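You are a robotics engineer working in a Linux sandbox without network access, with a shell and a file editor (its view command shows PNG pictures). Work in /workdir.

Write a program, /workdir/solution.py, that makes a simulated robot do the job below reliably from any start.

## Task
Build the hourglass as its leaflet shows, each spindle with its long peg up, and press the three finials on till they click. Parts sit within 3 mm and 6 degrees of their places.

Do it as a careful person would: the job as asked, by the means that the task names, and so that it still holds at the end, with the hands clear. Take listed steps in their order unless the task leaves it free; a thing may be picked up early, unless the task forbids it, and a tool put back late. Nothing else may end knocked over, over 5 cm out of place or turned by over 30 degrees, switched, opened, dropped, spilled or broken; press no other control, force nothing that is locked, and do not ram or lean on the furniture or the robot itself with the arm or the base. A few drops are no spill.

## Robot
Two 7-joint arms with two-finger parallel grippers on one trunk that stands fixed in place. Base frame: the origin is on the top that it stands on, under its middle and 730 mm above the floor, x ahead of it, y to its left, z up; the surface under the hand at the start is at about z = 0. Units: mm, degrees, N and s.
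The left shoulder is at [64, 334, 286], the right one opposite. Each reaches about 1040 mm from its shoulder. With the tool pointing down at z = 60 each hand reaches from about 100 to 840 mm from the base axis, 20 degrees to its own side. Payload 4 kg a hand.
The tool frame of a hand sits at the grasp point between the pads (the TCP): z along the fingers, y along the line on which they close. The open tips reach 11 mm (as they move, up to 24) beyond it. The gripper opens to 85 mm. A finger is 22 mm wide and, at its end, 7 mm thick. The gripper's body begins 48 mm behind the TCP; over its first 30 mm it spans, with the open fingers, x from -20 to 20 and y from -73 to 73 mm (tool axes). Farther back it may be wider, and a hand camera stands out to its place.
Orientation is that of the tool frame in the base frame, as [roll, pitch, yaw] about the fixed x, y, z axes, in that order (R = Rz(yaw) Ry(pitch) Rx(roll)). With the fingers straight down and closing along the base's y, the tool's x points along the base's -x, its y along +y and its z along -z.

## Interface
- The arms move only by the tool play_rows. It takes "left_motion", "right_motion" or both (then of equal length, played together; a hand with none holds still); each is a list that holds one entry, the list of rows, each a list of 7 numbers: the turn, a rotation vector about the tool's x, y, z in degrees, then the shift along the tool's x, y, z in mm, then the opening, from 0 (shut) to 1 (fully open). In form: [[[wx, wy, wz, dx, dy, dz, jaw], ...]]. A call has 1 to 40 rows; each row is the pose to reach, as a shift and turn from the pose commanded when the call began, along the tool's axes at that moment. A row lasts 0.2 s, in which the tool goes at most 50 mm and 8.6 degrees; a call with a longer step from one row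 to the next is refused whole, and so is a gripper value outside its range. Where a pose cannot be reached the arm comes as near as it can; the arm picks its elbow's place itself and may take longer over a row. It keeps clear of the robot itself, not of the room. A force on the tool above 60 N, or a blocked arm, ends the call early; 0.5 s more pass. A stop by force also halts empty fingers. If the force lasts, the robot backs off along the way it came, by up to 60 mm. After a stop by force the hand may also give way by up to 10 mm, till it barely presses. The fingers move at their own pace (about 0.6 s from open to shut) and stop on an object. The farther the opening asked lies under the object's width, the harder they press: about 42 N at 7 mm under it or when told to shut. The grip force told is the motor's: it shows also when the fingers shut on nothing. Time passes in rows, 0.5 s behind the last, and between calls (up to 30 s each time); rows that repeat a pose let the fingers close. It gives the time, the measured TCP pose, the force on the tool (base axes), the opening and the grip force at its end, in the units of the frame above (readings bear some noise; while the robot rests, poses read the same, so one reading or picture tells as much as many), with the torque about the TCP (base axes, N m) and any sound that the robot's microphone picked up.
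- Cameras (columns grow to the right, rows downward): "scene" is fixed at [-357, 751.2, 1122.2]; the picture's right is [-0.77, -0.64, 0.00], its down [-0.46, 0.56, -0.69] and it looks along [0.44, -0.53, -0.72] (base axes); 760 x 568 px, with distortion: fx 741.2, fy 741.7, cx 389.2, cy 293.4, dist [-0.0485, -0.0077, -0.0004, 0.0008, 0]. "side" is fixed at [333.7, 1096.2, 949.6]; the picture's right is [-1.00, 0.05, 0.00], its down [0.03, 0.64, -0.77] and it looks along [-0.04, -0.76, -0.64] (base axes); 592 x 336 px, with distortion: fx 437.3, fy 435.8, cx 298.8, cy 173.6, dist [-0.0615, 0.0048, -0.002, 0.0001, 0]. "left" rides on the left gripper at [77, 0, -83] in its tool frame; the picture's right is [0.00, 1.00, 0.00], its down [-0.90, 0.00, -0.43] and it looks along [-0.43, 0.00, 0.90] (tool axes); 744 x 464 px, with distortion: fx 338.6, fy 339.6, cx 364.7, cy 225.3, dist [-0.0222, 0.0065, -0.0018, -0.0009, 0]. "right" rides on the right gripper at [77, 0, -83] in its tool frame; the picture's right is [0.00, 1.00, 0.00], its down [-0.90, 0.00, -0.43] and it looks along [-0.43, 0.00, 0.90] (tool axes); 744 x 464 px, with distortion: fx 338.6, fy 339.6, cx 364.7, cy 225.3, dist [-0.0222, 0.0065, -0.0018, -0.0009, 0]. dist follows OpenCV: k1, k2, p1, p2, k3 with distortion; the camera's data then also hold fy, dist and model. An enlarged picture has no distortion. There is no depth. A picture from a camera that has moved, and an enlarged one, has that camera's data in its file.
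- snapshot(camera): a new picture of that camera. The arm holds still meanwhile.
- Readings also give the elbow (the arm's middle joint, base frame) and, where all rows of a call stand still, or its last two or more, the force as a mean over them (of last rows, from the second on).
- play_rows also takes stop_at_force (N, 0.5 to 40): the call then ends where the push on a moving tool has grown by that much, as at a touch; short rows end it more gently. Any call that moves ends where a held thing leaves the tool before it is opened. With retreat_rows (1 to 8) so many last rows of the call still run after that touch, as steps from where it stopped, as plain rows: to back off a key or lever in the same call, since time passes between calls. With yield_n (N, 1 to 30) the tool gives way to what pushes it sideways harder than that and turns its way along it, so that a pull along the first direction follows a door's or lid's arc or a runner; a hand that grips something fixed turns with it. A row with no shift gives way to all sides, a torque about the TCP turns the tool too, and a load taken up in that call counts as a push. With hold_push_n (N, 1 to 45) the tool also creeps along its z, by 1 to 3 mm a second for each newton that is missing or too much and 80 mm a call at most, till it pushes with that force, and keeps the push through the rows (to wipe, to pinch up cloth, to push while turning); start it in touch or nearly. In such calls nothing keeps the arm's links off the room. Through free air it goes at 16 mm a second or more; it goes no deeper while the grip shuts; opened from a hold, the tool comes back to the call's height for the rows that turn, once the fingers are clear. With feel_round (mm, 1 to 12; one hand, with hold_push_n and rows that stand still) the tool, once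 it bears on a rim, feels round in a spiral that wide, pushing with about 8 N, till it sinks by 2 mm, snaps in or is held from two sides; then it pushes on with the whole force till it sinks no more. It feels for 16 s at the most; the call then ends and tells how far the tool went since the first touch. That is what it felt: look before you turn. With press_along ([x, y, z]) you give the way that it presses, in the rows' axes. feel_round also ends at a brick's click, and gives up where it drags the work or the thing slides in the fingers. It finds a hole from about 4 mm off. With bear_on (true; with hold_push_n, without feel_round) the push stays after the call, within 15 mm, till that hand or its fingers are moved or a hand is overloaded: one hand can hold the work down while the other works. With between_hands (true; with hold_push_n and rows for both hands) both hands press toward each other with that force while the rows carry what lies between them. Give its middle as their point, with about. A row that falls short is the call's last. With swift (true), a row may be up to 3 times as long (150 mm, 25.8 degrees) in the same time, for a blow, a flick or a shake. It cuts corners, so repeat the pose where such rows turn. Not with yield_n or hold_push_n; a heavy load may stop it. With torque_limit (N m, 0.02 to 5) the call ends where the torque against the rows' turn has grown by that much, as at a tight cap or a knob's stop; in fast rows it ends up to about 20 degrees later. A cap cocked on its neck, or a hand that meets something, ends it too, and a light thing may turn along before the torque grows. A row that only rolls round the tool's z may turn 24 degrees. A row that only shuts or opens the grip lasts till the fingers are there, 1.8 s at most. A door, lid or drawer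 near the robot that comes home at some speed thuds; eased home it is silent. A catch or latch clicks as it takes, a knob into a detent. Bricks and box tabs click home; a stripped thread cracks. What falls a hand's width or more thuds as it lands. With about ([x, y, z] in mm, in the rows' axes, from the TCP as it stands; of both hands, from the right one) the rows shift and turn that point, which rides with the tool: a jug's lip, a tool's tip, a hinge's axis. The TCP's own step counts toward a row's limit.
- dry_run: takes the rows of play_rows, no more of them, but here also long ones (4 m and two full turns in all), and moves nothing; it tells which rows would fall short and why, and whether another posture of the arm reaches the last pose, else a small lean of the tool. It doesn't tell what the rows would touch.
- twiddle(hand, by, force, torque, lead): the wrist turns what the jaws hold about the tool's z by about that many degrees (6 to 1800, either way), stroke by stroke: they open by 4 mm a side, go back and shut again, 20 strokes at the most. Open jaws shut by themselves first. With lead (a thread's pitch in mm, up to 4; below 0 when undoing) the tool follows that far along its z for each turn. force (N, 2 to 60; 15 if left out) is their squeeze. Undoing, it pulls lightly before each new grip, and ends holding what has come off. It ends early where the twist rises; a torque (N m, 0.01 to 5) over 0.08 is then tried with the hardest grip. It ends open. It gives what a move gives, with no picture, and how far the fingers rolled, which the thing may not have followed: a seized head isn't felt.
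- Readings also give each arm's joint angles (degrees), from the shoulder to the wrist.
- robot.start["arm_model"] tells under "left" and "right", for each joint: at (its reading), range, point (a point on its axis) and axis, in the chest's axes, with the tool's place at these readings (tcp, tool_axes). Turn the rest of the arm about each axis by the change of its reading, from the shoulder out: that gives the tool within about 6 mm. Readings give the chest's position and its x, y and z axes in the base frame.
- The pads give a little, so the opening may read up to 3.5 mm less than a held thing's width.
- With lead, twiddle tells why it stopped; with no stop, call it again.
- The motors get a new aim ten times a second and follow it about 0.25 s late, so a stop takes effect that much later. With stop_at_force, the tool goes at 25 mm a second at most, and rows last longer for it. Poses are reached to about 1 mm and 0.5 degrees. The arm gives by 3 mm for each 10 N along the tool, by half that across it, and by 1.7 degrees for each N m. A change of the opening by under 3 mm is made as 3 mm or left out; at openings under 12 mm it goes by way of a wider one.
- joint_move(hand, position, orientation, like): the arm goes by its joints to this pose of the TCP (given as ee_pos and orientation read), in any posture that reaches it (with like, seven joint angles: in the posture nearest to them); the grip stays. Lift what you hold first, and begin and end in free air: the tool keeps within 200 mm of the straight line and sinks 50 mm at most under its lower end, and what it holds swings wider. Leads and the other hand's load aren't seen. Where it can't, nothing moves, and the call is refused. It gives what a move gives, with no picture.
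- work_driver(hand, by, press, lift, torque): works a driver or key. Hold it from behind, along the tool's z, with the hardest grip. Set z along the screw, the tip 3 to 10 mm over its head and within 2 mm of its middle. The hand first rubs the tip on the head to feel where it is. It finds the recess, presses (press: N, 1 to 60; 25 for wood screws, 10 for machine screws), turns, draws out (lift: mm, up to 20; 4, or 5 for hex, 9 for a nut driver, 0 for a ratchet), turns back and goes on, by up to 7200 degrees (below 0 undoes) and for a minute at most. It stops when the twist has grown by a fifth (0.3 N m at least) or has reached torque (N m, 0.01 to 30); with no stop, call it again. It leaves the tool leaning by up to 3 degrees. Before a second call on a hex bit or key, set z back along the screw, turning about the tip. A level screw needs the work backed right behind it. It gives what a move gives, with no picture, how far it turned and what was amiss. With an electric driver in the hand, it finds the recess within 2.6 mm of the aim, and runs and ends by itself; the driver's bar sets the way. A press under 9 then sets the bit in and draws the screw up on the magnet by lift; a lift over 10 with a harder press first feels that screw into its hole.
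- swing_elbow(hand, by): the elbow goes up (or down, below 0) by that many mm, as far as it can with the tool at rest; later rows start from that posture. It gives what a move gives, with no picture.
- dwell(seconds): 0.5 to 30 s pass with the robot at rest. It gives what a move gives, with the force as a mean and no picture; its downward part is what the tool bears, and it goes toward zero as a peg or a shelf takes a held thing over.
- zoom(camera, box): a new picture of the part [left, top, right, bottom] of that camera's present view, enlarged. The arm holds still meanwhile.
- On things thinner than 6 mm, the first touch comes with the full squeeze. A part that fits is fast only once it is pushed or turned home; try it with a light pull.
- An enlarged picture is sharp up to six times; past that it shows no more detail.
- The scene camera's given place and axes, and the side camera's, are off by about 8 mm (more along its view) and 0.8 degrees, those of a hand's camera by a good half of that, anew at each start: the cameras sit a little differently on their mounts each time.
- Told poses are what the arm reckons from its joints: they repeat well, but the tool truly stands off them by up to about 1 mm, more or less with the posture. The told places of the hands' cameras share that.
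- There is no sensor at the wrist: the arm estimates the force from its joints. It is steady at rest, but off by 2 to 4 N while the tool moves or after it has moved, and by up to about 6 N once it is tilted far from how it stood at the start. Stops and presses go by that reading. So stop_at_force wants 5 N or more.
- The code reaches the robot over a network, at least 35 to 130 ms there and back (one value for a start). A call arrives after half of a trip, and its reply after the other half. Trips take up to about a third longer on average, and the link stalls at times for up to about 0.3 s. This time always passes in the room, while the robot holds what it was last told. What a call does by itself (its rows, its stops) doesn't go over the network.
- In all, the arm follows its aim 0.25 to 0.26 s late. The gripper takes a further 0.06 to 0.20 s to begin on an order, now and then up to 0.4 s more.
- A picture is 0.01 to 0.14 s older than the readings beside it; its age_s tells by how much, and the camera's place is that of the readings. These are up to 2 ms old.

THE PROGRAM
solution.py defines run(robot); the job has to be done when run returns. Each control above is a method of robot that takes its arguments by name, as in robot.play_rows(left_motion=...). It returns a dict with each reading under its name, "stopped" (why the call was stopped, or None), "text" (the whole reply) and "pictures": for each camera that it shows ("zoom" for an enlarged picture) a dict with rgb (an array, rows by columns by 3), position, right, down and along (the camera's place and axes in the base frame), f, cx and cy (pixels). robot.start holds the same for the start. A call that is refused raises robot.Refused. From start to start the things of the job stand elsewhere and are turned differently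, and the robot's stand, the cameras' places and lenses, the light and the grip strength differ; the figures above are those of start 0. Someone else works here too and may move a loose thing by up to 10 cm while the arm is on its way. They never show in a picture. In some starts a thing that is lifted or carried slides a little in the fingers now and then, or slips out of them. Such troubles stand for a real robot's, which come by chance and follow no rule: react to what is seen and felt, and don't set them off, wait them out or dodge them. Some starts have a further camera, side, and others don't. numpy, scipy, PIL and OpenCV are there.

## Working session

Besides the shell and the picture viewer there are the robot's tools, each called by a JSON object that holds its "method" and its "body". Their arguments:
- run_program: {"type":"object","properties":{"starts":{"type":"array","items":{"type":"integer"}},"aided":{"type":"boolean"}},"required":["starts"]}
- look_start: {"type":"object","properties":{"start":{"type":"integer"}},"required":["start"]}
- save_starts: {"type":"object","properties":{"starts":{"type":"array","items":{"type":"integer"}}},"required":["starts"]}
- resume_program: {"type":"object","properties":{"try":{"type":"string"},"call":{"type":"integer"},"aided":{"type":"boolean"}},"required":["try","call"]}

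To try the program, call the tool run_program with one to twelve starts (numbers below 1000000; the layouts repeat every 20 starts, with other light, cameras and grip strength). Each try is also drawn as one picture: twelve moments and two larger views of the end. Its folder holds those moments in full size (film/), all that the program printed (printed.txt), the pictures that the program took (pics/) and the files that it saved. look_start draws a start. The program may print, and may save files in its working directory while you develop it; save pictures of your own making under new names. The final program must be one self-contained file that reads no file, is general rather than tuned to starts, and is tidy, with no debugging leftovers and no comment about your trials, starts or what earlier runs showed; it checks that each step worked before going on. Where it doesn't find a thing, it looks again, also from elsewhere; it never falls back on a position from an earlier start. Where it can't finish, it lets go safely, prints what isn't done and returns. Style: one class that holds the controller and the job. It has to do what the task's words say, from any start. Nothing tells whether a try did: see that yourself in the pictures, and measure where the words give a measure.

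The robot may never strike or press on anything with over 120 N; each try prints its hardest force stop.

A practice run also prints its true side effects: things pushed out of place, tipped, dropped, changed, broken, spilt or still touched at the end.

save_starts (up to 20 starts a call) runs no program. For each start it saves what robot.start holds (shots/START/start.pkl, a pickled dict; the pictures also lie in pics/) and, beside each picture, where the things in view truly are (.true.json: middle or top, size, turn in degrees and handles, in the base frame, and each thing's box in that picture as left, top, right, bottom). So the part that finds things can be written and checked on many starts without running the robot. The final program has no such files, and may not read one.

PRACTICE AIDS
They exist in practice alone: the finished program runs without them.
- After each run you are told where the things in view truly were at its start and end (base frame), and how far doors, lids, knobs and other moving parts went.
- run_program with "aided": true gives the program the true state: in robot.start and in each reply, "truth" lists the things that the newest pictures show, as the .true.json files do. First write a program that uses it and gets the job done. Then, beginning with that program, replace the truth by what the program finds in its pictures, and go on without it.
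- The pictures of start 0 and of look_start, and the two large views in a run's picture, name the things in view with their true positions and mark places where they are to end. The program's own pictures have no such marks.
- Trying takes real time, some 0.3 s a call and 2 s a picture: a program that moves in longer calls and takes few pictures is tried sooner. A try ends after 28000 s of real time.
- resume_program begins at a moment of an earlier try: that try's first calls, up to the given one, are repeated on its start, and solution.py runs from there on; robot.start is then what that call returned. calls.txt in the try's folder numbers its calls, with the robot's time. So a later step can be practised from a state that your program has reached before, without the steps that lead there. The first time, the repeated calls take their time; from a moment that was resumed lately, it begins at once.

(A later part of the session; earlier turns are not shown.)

```bash
cd /workdir; cat src/10_head.py src/15_shapes.py src/20_vision.py
```

```text
"""Builds the hourglass: cork seat, sand glass, three spindles, top and three finials on the foot.

Lengths are in mm and angles in degrees. A pose is a 4 x 4 matrix in the base frame. Every part is
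a solid of revolution; its own z runs along its axis and points up in the finished hourglass.
"""
import contextlib
import functools
import itertools
import re
from types import SimpleNamespace

import cv2
import numpy as np
from scipy.ndimage import gaussian_filter1d
from scipy.spatial import cKDTree
from scipy.spatial.transform import Rotation

HANDS = ('left', 'right')
OTHER = {'left': 'right', 'right': 'left'}
UP = np.array([0.0, 0.0, 1.0])

# The parts. Each has its origin in the middle of its underside; a spindle has it in its middle bead.
HOLE_CIRCLE = 45.0
FOOT_FACE, RECESS_FLOOR, SEAT_FLOOR, SEAT_HEIGHT, TOP_FACE = 22.0, 17.0, 5.0, 14.0, 16.0
SHOULDER, SHORT_TIP, LONG_TIP, PEG_WIDTH, CRADLE_HEIGHT = 70.0, -81.0, 96.0, 9.8, 21.0
DISCS = ('foot', 'top')
COUNTS = {'foot': 1, 'seat': 1, 'glass': 1, 'spindle': 3, 'top': 1, 'finial': 3}
BULK = {  # cylinders that enclose a part: radius, from, to
    'foot': [(61, 0, 22)],
    'seat': [(19, 0, 14)],
    'glass': [(27, 10, 134), (14, 0, 144)],
    'spindle': [(9, -70, 70), (5, -81, 96)],
    'top': [(61, 0, 16), (14, 16, 32)],
    'finial': [(11, 0, 25)],
}
GRIP = {  # width between the pads, height of the point that they hold, its depth behind the tips, lowest place of a tip
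    'seat': (38, 14.5, 10, 6.5),
    'glass': (53.5, 112, 18, 0),
    'spindle': (17.5, 62, 10, -70),
    'top': (27.5, 25, 10, 18.5),
    'finial': (21.5, 12, 10, 2),
}
DEPTH = {'seat': 5, 'glass': 9, 'spindle': 11, 'top': 26, 'finial': 10}  # how far a part sinks in, or onto, its hosts
HOSTS = {'seat': ['foot'], 'glass': ['foot', 'seat'], 'spindle': ['foot'], 'top': ['foot', 'spindle', 'glass'],
         'finial': ['top', 'spindle']}
ATTEMPTS = 28  # actions that one step of the leaflet may take
TILTS = (0, 12, -12, 24, -24, 36, -36, 46, -46)

# The hand in its tool frame, without the fingers, as balls: x, y, z, radius.
HAND_BALLS = [(0, 0, -275, 50), (0, 0, -235, 44), (0, 0, -195, 42), (0, 0, -160, 42), (0, 0, -125, 43),
              (0, 18, -76, 29), (0, -18, -76, 29), (58, 30, -155, 28), (58, 0, -155, 28), (58, -30, -155, 28),
              (80, 0, -99, 24), (-44, 0, -101, 26)]
JAW_SPAN = 85.0

CAMERA_SLACK = np.array([4, 4, 8, 0.6, 0.6, 0.6])  # how far its told place and turn may be off
TRUSTED = 30  # the edges of a view err together: they count as no more than so many
HEADINGS = np.array([[np.cos(angle), np.sin(angle)] for angle in np.radians(range(-123, 124, 3))])  # of possible walls
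SILL_DEPTH = 80  # how far a window sill may stand out from a wall
SILL_LOW, SILL_HIGH = 390, 475  # and between which heights
STATIONS = np.array([  # where the cameras aim, so that their views cover the table within the arms' reach
    [450, 50, 0], [400, 450, 0], [100, 600, 0], [130, 180, 0], [130, -150, 0],
    [550, -300, 0], [380, -550, 0], [80, -650, 0], [300, -900, 0]], float)


# ---------------------------------------------------------------------------------------- geometry

def turn(vector):
    """Rotation matrix, or matrices, of rotation vectors in degrees."""
    return Rotation.from_rotvec(vector, degrees=True).as_matrix()


def pose_of(place=(0, 0, 0), rotation=np.eye(3)):
    pose = np.eye(4)
    pose[:3, :3], pose[:3, 3] = rotation, place
    return pose


def spin(angle):
    """A turn about z, as a pose."""
    return pose_of(rotation=turn([0, 0, angle]))


def shifted(pose, by):
    return pose_of(pose[:3, 3] + by, pose[:3, :3])


def carry_over(pose, points):
    return np.asarray(points, float) @ pose[:3, :3].T + pose[:3, 3]


def unit(vector):
    return vector / np.linalg.norm(vector, axis=-1, keepdims=True)


def axes_from(z, x):
    """The rotation with this z and with its x as near as may be to the given one."""
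    z = unit(np.asarray(z, float))
    y = unit(np.cross(z, x))
    return np.c_[np.cross(y, z), y, z]


def angle_between(a, b):
    return np.degrees(np.arccos(np.clip(unit(a) @ unit(b), -1, 1)))


def gap_between(a, b):
    """Shift and turn from one pose to another, in the axes of the first."""
    step = np.linalg.inv(a) @ b
    return step[:3, 3], Rotation.from_matrix(step[:3, :3]).as_rotvec(degrees=True)


def bearing_of(vector):
    return np.degrees(np.arctan2(vector[1], vector[0]))


def cylinder(name, pose, radius, low, high):
    return name, pose @ pose_of([0, 0, (low + high) / 2]), (0, 0, (high - low) / 2, radius)


def block(name, low, high, pose=np.eye(4)):
    low, high = np.array(low, float), np.array(high, float)
    return name, pose @ pose_of((low + high) / 2), (*np.abs(high - low) / 2, 0)


def distance_to_solid(points, solid):
    """Signed distance of points from an upright cylinder or a block."""
    _, pose, size = solid
    over = np.abs((points - pose[:3, 3]) @ pose[:3, :3]) - size[:3]
    x, y, z = over[..., 0], over[..., 1], over[..., 2]
    flat = np.hypot(np.maximum(x, 0), np.maximum(y, 0)) + np.minimum(np.maximum(x, y), 0) - size[3]
    return np.hypot(np.maximum(flat, 0), np.maximum(z, 0)) + np.minimum(np.maximum(flat, z), 0)


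def top_of(solid):
    _, pose, size = solid
    return pose[2, 3] + np.abs(pose[2, :3]) @ size[:3] + np.hypot(*pose[2, :2]) * size[3]


# -------------------------------------------------------------------------------------- kinematics

def arm_from_model(model, chest):
    """The arm stretched out: the steps from joint to joint, and which way each joint turns."""
    rotation, shift, points, axes = np.eye(3), np.zeros(3), [], []
    for point, axis, reading in zip(np.array(model['point']), unit(np.array(model['axis'])), model['at']):
        points.append(rotation @ point + shift)
        axes.append(rotation @ axis)
        back = turn(-reading * axis)
        shift, rotation = rotation @ (point - back @ point) + shift, rotation @ back
    points = np.array(points + [rotation @ model['tcp'] + shift]) + chest
    return SimpleNamespace(
        steps=np.diff(points, axis=0, prepend=0), signs=np.round(np.sum(axes, axis=1)), limits=np.array(model['range']),
        tool=np.round(rotation @ np.array(model['tool_axes']).T), shoulder=np.r_[points[0, :2], points[1, 2]],
        lengths=np.diff(points[1::2, 2]))


def joint_turns(joint, angles):
    """The joints turn about z and y by turns."""
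    i, k = ((0, 1), (2, 0))[joint % 2]
    rotations = np.tile(np.eye(3), (len(angles), 1, 1))
    rotations[:, i, i] = rotations[:, k, k] = np.cos(angles)
    rotations[:, k, i], rotations[:, i, k] = np.sin(angles), -np.sin(angles)
    return rotations


def forward(arm, postures):
    """Tool poses, joint places and joint axes of a stack of postures."""
    angles = np.radians(np.atleast_2d(postures)) * arm.signs
    rotation, place, places, axes = np.tile(np.eye(3), (len(angles), 1, 1)), 0, [], []
    for joint in range(7):
        place = place + rotation @ arm.steps[joint]
        places.append(place)
        axes.append(rotation[:, :, 2 - joint % 2] * arm.signs[joint])
        rotation = rotation @ joint_turns(joint, angles[:, joint])
    tools = np.tile(np.eye(4), (len(angles), 1, 1))
    tools[:, :3, :3], tools[:, :3, 3] = rotation @ arm.tool, place + rotation @ arm.steps[7]
    return tools, np.stack(places, 1), np.stack(axes, 1)


def follow(arm, postures, goals, rounds=5):
    """The nearest postures that put the tool at the goals, and whether they get there."""
    for _ in range(rounds):
        tools, places, axes = forward(arm, postures)
        twist = Rotation.from_matrix(goals[:, :3, :3] @ tools[:, :3, :3].transpose(0, 2, 1)).as_rotvec()
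        miss = np.c_[goals[:, :3, 3] - tools[:, :3, 3], 300 * twist]
        effect = np.concatenate([np.cross(axes, tools[:, None, :3, 3] - places), 300 * axes], 2)
        pull = np.linalg.solve(effect.transpose(0, 2, 1) @ effect + 25 * np.eye(6), miss[..., None])
        postures = postures + np.clip(np.degrees(effect @ pull)[..., 0], -20, 20)
    return postures, np.linalg.norm(miss, axis=1) < 1


def rough_postures(arm, goals, swings=np.arange(-80, 81, 20)):
    """Postures for each goal with the elbow swung round, and the index of the goal of each."""
    upper, fore, hand = arm.lengths
    reach = goals[:, :3, 3] - hand * goals[:, :3, 2] - arm.shoulder
    span = np.linalg.norm(reach, axis=1)
    within = np.flatnonzero((span > upper - fore + 1) & (span < upper + fore - 1))
    grid = np.meshgrid(within, np.radians(swings), [1, -1], [1, -1], indexing='ij')
    index, swing, lean, cock = (values.ravel() for values in grid)
    along, span = unit(reach[index]), span[index, None]
    side = unit(np.cross(UP, along) + 1e-9)
    out = np.cross(along, side) * np.cos(swing)[:, None] + side * np.sin(swing)[:, None]
    ahead = (upper ** 2 - fore ** 2 + span ** 2) / (2 * span)
    elbow = along * ahead + out * np.sqrt(upper ** 2 - ahead ** 2)
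    rotation, angles = np.tile(np.eye(3), (len(index), 1, 1)), []
    for link, sign in ((elbow, lean), (along * span - elbow, 1), (goals[index, :3, 2], cock)):
        x, y, z = np.einsum('nji,nj->in', rotation, unit(link))
        angles += [np.arctan2(sign * y, sign * x), sign * np.arccos(np.clip(z, -1, 1))]
        rotation = rotation @ joint_turns(0, angles[-2]) @ joint_turns(1, angles[-1])
    rest = rotation.transpose(0, 2, 1) @ goals[index, :3, :3] @ arm.tool.T
    angles.append(np.arctan2(rest[:, 1, 0], rest[:, 0, 0]))
    return np.degrees(np.stack(angles, 1)) * arm.signs, index


def joint_room(arm, postures):
    """How far each joint is from its nearer end."""
    return np.minimum(postures - arm.limits[:, 0], arm.limits[:, 1] - postures)


def awkwardness(arm, postures):
    """The cost of being near a joint's end, or near a stretched elbow or wrist."""
    ends = np.maximum([25, 15, 25, 12, 25, 15, 25] - joint_room(arm, postures), 0).sum(1)
    return 2 * ends + np.maximum(25 - np.abs(postures[:, 5]), 0) + 2 * np.maximum(25 - postures[:, 3], 0)


def tip_reach(opening):
    """How far the finger tips stand beyond the TCP: they swing on 57 mm links."""
    return np.sqrt(57 ** 2 - (opening / 2 - 7) ** 2) - 32.8


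def hand_balls(opening, load=None):
    """The hand as balls in the tool frame, and which of them are finger tips or the held part."""
    half, tip = opening / 2, tip_reach(opening)
    links = [(0, side * y, z, radius) for side in (1, -1) for y, z, radius in
             ((51 + half / 6, -75, 21), (half + 26, tip - 52, 19), (half + 9, tip - 44, 17))]
    tips = [(x, side * (half + 6.5), tip - back, 8) for side in (1, -1) for x in (5, -5) for back in (7, 18, 29)]
    if load is not None:
        tips += [(*carry_over(load.pose, ball[:3]), ball[3]) for ball in part_balls(load.kind)]
    balls = np.array(HAND_BALLS + links + tips, float)
    return balls, np.arange(len(balls)) >= len(balls) - len(tips)


def finger_blocks(tool, opening):
    """The fingers as blocks, to tell what they hide."""
    half, tip = opening / 2, tip_reach(opening)
    return [block('finger', [-width, side * (half + near), tip - far], [width, side * (half + out), tip - back], tool)
            for side in (1, -1) for width, near, out, back, far in ((11.5, 0.3, 14, -1, 40), (19, 0, 45, 38, 90))]


def centre_of(kind, pose):
    return carry_over(pose, [0, 0, np.mean(BULK[kind][0][1:])])


def overlapping(*parts):
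    """Whether two parts would take up the same room."""
    return any(distance_to_solid(centre_of(one.kind, one.pose), cylinder('', two.pose, *BULK[two.kind][0])) < 5
               for one, two in itertools.permutations(parts))


def part_balls(kind):
    """A part as balls in its own frame: x, y, z, radius."""
    radius, low, high = BULK[kind][0]
    if kind == 'top':
        return [(*turn([0, 0, angle]) @ [47, 0, 7], 16) for angle in range(0, 360, 30)]
    low, high = (SHORT_TIP, LONG_TIP) if kind == 'spindle' else (low, high)
    count = int(np.ceil((high - low) / radius / 1.5))
    return [(0, 0, z, radius + 1) for z in np.linspace(low, high, 2 * count + 1)[1::2]]


def lowest_tip(tool, width):
    """The height of the lowest corner of the finger tips."""
    corners = [[x, y, tip_reach(width)] for x in (-11, 11) for y in (-width / 2 - 7, width / 2 + 7)]
    return carry_over(tool, corners)[:, 2].min()


def shut_tips(tilt, aside=0):
    """The tool's pose with its shut finger tips pointing down at the origin, tilted about the closing line.

    aside: how far the origin lies from the middle of the tips, along the tool's x.
    """
    return pose_of(rotation=np.diag([1.0, -1, -1]) @ turn([0, tilt, 0])) @ pose_of([-aside, 0, -tip_reach(0)])


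def grasp_on(kind, tilt, height=None):
    """The tool's pose on a part. At tilt 0 it comes from the upper end; it tilts about the closing line."""
    width, usual, depth, lowest = GRIP[kind]
    rotation = np.diag([1.0, -1, -1]) @ turn([0, tilt, 0])
    tool = pose_of(UP * (height or usual) - rotation[:, 2] * (tip_reach(width) - depth), rotation)
    return shifted(tool, UP * max(lowest - lowest_tip(tool, width), 0)) if abs(tilt) <= 90 and not height else tool


def grasps_on(kind):
    """The grasps to pick a part up with, the plainest first, each with a cost for how far it is from that."""
    if kind == 'spindle':
        return [(cost + 3 * abs(lean), grasp_on(kind, side * (90 + lean), height))
                for height, cost in ((-7.5, 0), (-62, 100), (62, 400), (87, 480))
                for lean in (0, 24, -24) for side in (1, -1)]
    return [(2 * abs(tilt), spin(angle) @ grasp_on(kind, tilt)) for tilt in TILTS + (90, -90, 134, -134, 180)
            for angle in (range(0, 120, 15) if kind == 'top' else [0])]


def width_for(kind, grasp):
    """The width of a part between the pads; a spindle may be taken by its long peg."""
    by_peg = kind == 'spindle' and carry_over(grasp, [0, 0, 14])[2] > SHOULDER + 8
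    return PEG_WIDTH if by_peg else GRIP[kind][0]


def aligned(kind, pose, like):
    """A part's pose, turned about its axis as near to another as its symmetry allows."""
    if kind in DISCS:
        return max((pose @ spin(angle) for angle in (0, 120, 240)), key=lambda turned: turned[:3, 0] @ like[:3, 0])
    return pose_of(pose[:3, 3], axes_from(pose[:3, 2], like[:3, 0]))


def aligned_grasp(rest, roll, load):
    """The tool's pose with which a held part takes a rest, with the closing line level."""
    across = np.linalg.inv(load.pose)[:3, 1]
    return rest @ spin(roll + 90 - bearing_of(across)) @ np.linalg.inv(load.pose)


def gaps_to_balls(centres, radii, others, other_radii):
    """The least gap between each set of balls and some further balls."""
    squares = (centres ** 2).sum(2)[..., None] + (others ** 2).sum(1) - 2 * centres @ others.T
    return (np.sqrt(np.maximum(squares, 0)) - radii[:, None] - other_radii).min((1, 2))



# -------------------------------------------------------------------------------------------- shapes

def mirrored(half, about):
    return [(radius, 2 * about - height) for radius, height in reversed(half)] + half
< truncated lines 331-347 >
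...2.9),
               (3.6, 24.8), (0, 25)],
    'blind hole': [(7, 22), (5.95, 22), (5.05, 21.1)],
    'through hole': [(7, 16), (5.45, 16), (5.45, 15)],
}
HOLES = [spin(angle) @ pose_of([HOLE_CIRCLE, 0, 0]) for angle in (0, 120, 240)]
DETAILS = {'foot': [('blind hole', hole) for hole in HOLES], 'top': [('through hole', hole) for hole in HOLES],
           'glass': [('sand', np.eye(4))]}
OPAQUE = {'glass': 'sand'}
SEAT_TURNED_OVER = pose_of(UP * SEAT_HEIGHT, turn([0, 180, 0]))
LEAFLET = [  # the steps in their order: a kind of part and its place on the foot
    ('seat', pose_of(UP * RECESS_FLOOR)),
    ('glass', pose_of(UP * (RECESS_FLOOR + SEAT_FLOOR))),
    *(('spindle', shifted(hole, UP * (FOOT_FACE + SHOULDER))) for hole in HOLES),
    ('top', pose_of(UP * (FOOT_FACE + 2 * SHOULDER))),
    *(('finial', shifted(hole, UP * (FOOT_FACE + 2 * SHOULDER + TOP_FACE))) for hole in HOLES),
]

SHADES = {  # least and greatest warmth, rosiness and lightness against the table
    'foot': ((0.08, 0.03, -1.3), (0.85, 0.35, 0.4)), 'top': ((0.08, 0.03, -1.3), (0.85, 0.35, 0.4)),
    'seat': ((0.35, -0.2, -0.8), (1.1, -0.01, 0.4)), 'finial': ((0.45, -0.1, -1), (1.4, 0.15, 0.4)),
    'spindle': ((0.12, -0.25, -0.25), (0.65, -0.03, 1.5)), 'glass': ((-1, -0.15, -0.6), (-0.08, 0.15, 1)),
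}
# The share of a part's edges that must be found for it to be there, to be well seen, and to sit in its place.
LEAST_SHARE = {'foot': 0.42, 'top': 0.45, 'seat': 0.48, 'glass': 0.38, 'spindle': 0.5, 'finial': 0.52}
GOOD_SHARE = {'foot': 0.6, 'top': 0.65, 'seat': 0.65, 'glass': 0.5, 'spindle': 0.65, 'finial': 0.7}
PLACED_SHARE = {'top': 0.5, 'seat': 0.6, 'glass': 0.39, 'spindle': 0.42, 'finial': 0.55}
RESTS = {  # how a part may lie on the table: the height of its origin and its tilt, the usual way first
    'foot': [(0, 0)], 'top': [(0, 0)], 'seat': [(0, 0), (14, 180), (19, 90)], 'glass': [(0, 0), (27, 90)],
    'spindle': [(CRADLE_HEIGHT, 90), (9, 90), (12, 90)], 'finial': [(0, 0), (12, 96)],
}
PERCHES = {'top': (186,), 'finial': (178,)}  # heights at which a fallen part may come to lie on what is built


def at_rest(kind, pose, leeway=1):
    """A pose set exactly to the rest that it is close to, if there is one."""
    axis, centre, (radius, low, high) = pose[:3, 2], centre_of(kind, pose), BULK[kind][0]
    for height, tilt in sorted(RESTS[kind], key=lambda rest: abs(rest[0] - pose[2, 3])):
        rotation = axes_from(turn([0, 0, bearing_of(axis)]) @ turn([0, tilt, 0]) @ UP, pose[:3, 0])
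        rest = pose_of(UP * height, rotation)
        step = centre - centre_of(kind, rest)
        lean = angle_between(axis, rotation[:, 2]) * max(2 * radius, high - low)
        if abs(step[2]) < 3.5 * leeway and lean < 250 * leeway:
            return shifted(rest, step * [1, 1, 0])
    return pose


@functools.cache
def rings_of(shape):
    """Points on the convex hull of a shape."""
    corners = cv2.convexHull(np.array(PROFILES[shape], np.float32))[:, 0]
    turns = turn([[0, 0, angle] for angle in range(0, 360, 15)])
    return np.concatenate([turns @ [radius, 0, height] for radius, height in corners])


@functools.cache
def surface_of(shape):
    """Samples of a profile's sides, samples of its rims, and a map of what lies inside it."""
    profile = np.array(PROFILES[shape], float)
    steps = np.diff(profile, axis=0)
    normals, spacing = unit(steps[:, ::-1] * [1, -1]), 0.8 + profile[:, 0].max() / 35
    sides = [(*start + step * share, *normal) for start, step, normal in zip(profile, steps, normals) if normal[0]
             for share in np.linspace(0, 1, 2 * int(np.ceil(np.linalg.norm(step) / spacing)) + 1)[1::2]]
    rims = [(*corner, angle, *before, *after) for corner, before, after in zip(profile[1:], normals, normals[1:])
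            for angle in np.linspace(0, 2 * np.pi, int(2 * np.pi * corner[0] / spacing), endpoint=False)]
    inside = cv2.fillPoly(np.zeros((1000, 260), np.uint8), [np.round((profile + [0, 100]) * 4).astype(np.int32)], 1)
    return np.array(sides).T, np.array(rims).T, inside > 0


def within(shape, pose, points):
    x, y, z = np.moveaxis((points - pose[:3, 3]) @ pose[:3, :3], -1, 0)
    rows, columns = np.clip(4 * z + 400.5, 0, 999), np.minimum(4 * np.hypot(x, y) + 0.5, 259)
    return surface_of(shape)[2][rows.astype(int), columns.astype(int)]


def edges_of(shape, pose, eye):
    """Points on the outlines and creases that a shape turns to an eye, and the way across each."""
    sides, rims, _ = surface_of(shape)
    eye = (eye - pose[:3, 3]) @ pose[:3, :3]
    bearing, reach = np.arctan2(eye[1], eye[0]), np.hypot(eye[0], eye[1]) + 1e-6

    def ring(radius, height, angle):
        return np.c_[radius * np.cos(angle), radius * np.sin(angle), height]

    radius, height, out, up = sides
    cosine = (radius - up / out * (eye[2] - height)) / reach
    radius, height, out, up, cosine = np.tile(np.vstack([sides, cosine])[:, np.abs(cosine) < 1], 2)
    angle = bearing + np.arccos(cosine) * np.repeat([1, -1], len(cosine) // 2)
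    points, across = ring(radius, height, angle), ring(out, up, angle)
    radius, height, angle, *normals = rims
    first, second = (out * (reach * np.cos(angle - bearing) - radius) + up * (eye[2] - height) > 0
                     for out, up in (normals[:2], normals[2:]))
    sharp = normals[0] * normals[2] + normals[1] * normals[3] < 0.77
    corners, outward = ring(radius, height, angle), ring(normals[0] + normals[2], normals[1] + normals[3], angle)
    square = unit(np.cross(ring(1, 0 * angle, angle + np.pi / 2), eye - corners))
    square *= np.sign((square * outward).sum(1, keepdims=True) + 1e-9)
    shown = (first != second) | (first & sharp)
    outward = np.r_[across, unit(outward[shown])]
    points, across = np.r_[points, corners[shown]], np.r_[across, square[shown]]
    return carry_over(pose, points), across @ pose[:3, :3].T, outward @ pose[:3, :3].T


# ------------------------------------------------------------------------------------------ pictures

def camera_pose(picture):
    axes = np.array([picture['right'], picture['down'], picture['along']]).T
    return pose_of(picture['position'], Rotation.from_matrix(axes).as_matrix())


def lens_of(picture):
    return np.array([[picture['f'], 0, picture['cx']], [0, picture.get('fy', picture['f']), picture['cy']], [0, 0, 1]])


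def view_of(picture):
    """A picture without distortion, as warmth (red over blue), rosiness (both over green) and lightness."""
    lens, rgb = lens_of(picture), np.asarray(picture['rgb'], np.float32)
    maps = cv2.initUndistortRectifyMap(lens, np.array(picture.get('dist', [0.0] * 5)), None, lens, rgb.shape[1::-1], 5)
    logs = np.log(np.maximum(cv2.remap(rgb, *maps, cv2.INTER_CUBIC, borderMode=cv2.BORDER_REPLICATE), 0) + 6)
    shades = logs @ np.array([[1, 1, 1 / 3], [0, -2, 1 / 3], [-1, 1, 1 / 3]], np.float32)
    return SimpleNamespace(lens=lens, pose=camera_pose(picture), shades=shades)


def project(view, points):
    seen = (points - view.pose[:3, 3]) @ view.pose[:3, :3] @ view.lens.T
    return seen[..., :2] / np.maximum(seen[..., 2:], 1)


def rays(view, pixels):
    """Directions in the base frame, one unit deep each."""
    pixels = np.concatenate([pixels, np.ones_like(pixels[..., :1])], -1)
    return pixels @ (view.pose[:3, :3] @ np.linalg.inv(view.lens)).T


def on_level(view, pixels, height):
    along = rays(view, pixels)
    return view.pose[:3, 3] + along * (height - view.pose[2, 3]) / np.minimum(along[..., 2:], -1e-3)


def in_picture(view, pixels):
    return ((pixels > 2) & (pixels < np.array(view.shades.shape[1::-1]) - 3)).all(-1)


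def shows(view, points):
    """Whether a view takes in each point, clear of the robot."""
    pixels = project(view, points)
    inside = in_picture(view, pixels)
    inside[inside] = ~view.blind[tuple(pixels[inside].astype(int).T[::-1])]
    return inside


def covered_by(view, centres, radii):
    """The pixels that these balls hide."""
    height, width = view.shades.shape[:2]
    along = unit(rays(view, np.dstack(np.meshgrid(np.arange(1.5, width, 4), np.arange(1.5, height, 4)))))
    ranges = np.linalg.norm(centres - view.pose[:3, 3], axis=1)
    out = ranges > radii + 10
    covered = along @ (centres[out] - view.pose[:3, 3]).T > np.sqrt(ranges[out] ** 2 - radii[out] ** 2)
    return cv2.resize(covered.any(2).astype(np.uint8), (width, height), interpolation=cv2.INTER_NEAREST) > 0


def stereo_points(view, others):
    """The points of the room that a view and some others from nearby places agree on."""
    def texture(view):
        light = cv2.GaussianBlur(view.shades[..., 2], (0, 0), 1)
        return (light - cv2.GaussianBlur(light, (0, 0), 5)) * ~view.blind

    def pooled(values):
        return cv2.GaussianBlur(values, (0, 0), 3)

    fixed, nearness = texture(view)[::2, ::2], np.linspace(1 / 1400, 1 / 140, 90)
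    power, scores = pooled(fixed ** 2), np.zeros((len(nearness), *fixed.shape), np.float32)
    for other in others:
        moving, step = texture(other), np.linalg.inv(other.pose) @ view.pose
        for score, value in zip(scores, nearness):
            warp = other.lens @ (step[:3, :3] + np.outer(step[:3, 3], [0, 0, value])) @ np.linalg.inv(view.lens)
            warped = cv2.warpPerspective(moving, warp * [2, 2, 1], fixed.shape[::-1],
                                         flags=cv2.INTER_LINEAR | cv2.WARP_INVERSE_MAP)
            score += pooled(fixed * warped) / np.sqrt(power * pooled(warped ** 2) + 1e-12) / len(others)
    peak = scores.argmax(0).clip(1, len(nearness) - 2)
    before, best, after = (np.take_along_axis(scores, peak[None] + side, 0)[0] for side in (-1, 0, 1))
    rival = np.where(np.abs(np.arange(len(nearness))[:, None, None] - peak) > 3, scores, -1).max(0)
    sure = (best > 0.72) & (1 - rival > 2 * (1 - best) + 0.05) & ~view.blind[::2, ::2]
    levels = np.where(sure, 16 * (peak + summit(before, best, after)), 0).astype(np.int16)
    rows, columns = np.nonzero(cv2.filterSpeckles(levels, 0, 80, 12)[0])
    depths = 1 / np.interp(levels[rows, columns] / 16, np.arange(len(nearness)), nearness)
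    return view.pose[:3, 3] + rays(view, 2.0 * np.c_[columns, rows]) * depths[:, None]


def summit(before, here, after):
    """Where a parabola through three neighbouring values peaks."""
    return np.clip((before - after) / (2 * (before + after - 2 * here) - 1e-9), -1, 1)


def against_table(view):
    """The shades of a view less those of the table round about."""
    gain, zero = np.array([100, 100, 40], np.float32), np.array([128, 128, 0], np.float32)
    coarse = np.clip(view.shades * gain + zero, 0, 255).astype(np.uint8)
    coarse[view.blind] = np.median(coarse[~view.blind], 0)
    window = int(min(40 * view.lens[0, 0] / view.pose[2, 3], 60)) * 2 + 1
    table = cv2.resize(cv2.medianBlur(coarse[::4, ::4], window), view.blind.shape[::-1])
    return (cv2.GaussianBlur(view.shades, (0, 0), 1) - (table - zero) / gain) * ~view.blind[..., None]


def blobs_in(view):
    """Patches that stand out from the table: the convex outline and the shade of each."""
    shades = against_table(view)
    warmth, rose = shades[..., 0], cv2.GaussianBlur(shades[..., 1], (0, 0), 1.5)
    for mask in (warmth > 0.12, warmth > 0.22, warmth > 0.4, warmth > 0.65, rose > 0.05, rose < -0.05,
                 warmth < -0.08, warmth < -0.2):
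        mask = cv2.morphologyEx(mask.astype(np.uint8), cv2.MORPH_OPEN, np.ones((3, 3)))
        _, labels, boxes, _ = cv2.connectedComponentsWithStats(mask)
        for label, (left, top, width, height, area) in enumerate(boxes[1:], 1):
            if area > 30:
                patch = labels[top:top + height, left:left + width] == label
                rows, columns = np.nonzero(patch) + np.array([[top], [left]])
                outline = cv2.convexHull(np.c_[columns, rows].astype(np.float32))[:, 0]
                if area > 0.4 * cv2.contourArea(outline) > 0:
                    yield outline, np.median(shades[rows, columns], 0)


def outline_of(view, kind, pose):
    """The convex outline of what is opaque of a part."""
    return cv2.convexHull(project(view, carry_over(pose, rings_of(OPAQUE.get(kind, kind)))).astype(np.float32))[:, 0]


def without(view, parts):
    """A view in which these parts make no blobs."""
    blind = view.blind.astype(np.uint8)
    for part in parts:
        if shows(view, centre_of(part.kind, part.pose)[None])[0]:
            cv2.fillConvexPoly(blind, outline_of(view, part.kind, part.pose).astype(np.int32), 1)
    return SimpleNamespace(**vars(view) | {'blind': cv2.dilate(blind, np.ones((5, 5))) > 0})


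def middle_of(outline):
    moments = cv2.moments(outline)
    return np.array([moments['m10'], moments['m01']]) / max(moments['m00'], 1e-6)


def sightings(view, wanted):
    """The poses in which parts would look like the blobs of a view: overlap, kind, pose, best first.

    wanted: for each kind, the rests to try.
    """
    found = []
    for outline, shade in blobs_in(view):
        middle, area = middle_of(outline), cv2.contourArea(outline)
        for kind, rests in wanted.items():
            if not ((shade > SHADES[kind][0]) & (shade < SHADES[kind][1])).all():
                continue
            for height, tilt in rests:
                flat = on_level(view, outline, height)[:, :2]
                lengthwise = np.linalg.svd(flat - flat.mean(0))[2][0]
                turns = [0, 180] if kind == 'spindle' else range(0, 360, 15) if 10 < tilt < 170 else [0]
                for angle in bearing_of(lengthwise) + np.array(turns):
                    pose = pose_of(on_level(view, middle, height), turn([0, 0, angle]) @ turn([0, tilt, 0]))
                    for _ in range(3):
                        expected = outline_of(view, kind, pose)
                        pose[:3, 3] = on_level(view, project(view, pose[:3, 3]) + middle - middle_of(expected), height)
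                        if not 0.3 < cv2.contourArea(expected) / area < 3:
                            break
                    else:
                        common = cv2.intersectConvexConvex(expected, outline)[0]
                        found.append((common / (area + cv2.contourArea(expected) - common), kind, pose))
    return sorted((sighting for sighting in found if sighting[0] > 0.6), key=lambda sighting: -sighting[0])


def turned_to_holes(view, kind, pose):
    """A disc's pose, turned so that its holes lie on the darkest spots."""
    angles = np.arange(0, 360, 1.5)
    spots = [[HOLE_CIRCLE + x, y, FOOT_FACE if kind == 'foot' else TOP_FACE] for x in (-2, 0, 2) for y in (-2, 0, 2)]
    pixels = project(view, np.array([carry_over(pose @ spin(angle), spots) for angle in angles])).astype(np.float32)
    light = cv2.remap(view.shades[..., 2], pixels, None, cv2.INTER_LINEAR, borderMode=cv2.BORDER_REPLICATE).mean(1)
    light -= (np.roll(light, 9) + np.roll(light, -9)) / 2
    return pose @ spin(angles[light.reshape(3, -1).sum(0).argmin()])
```

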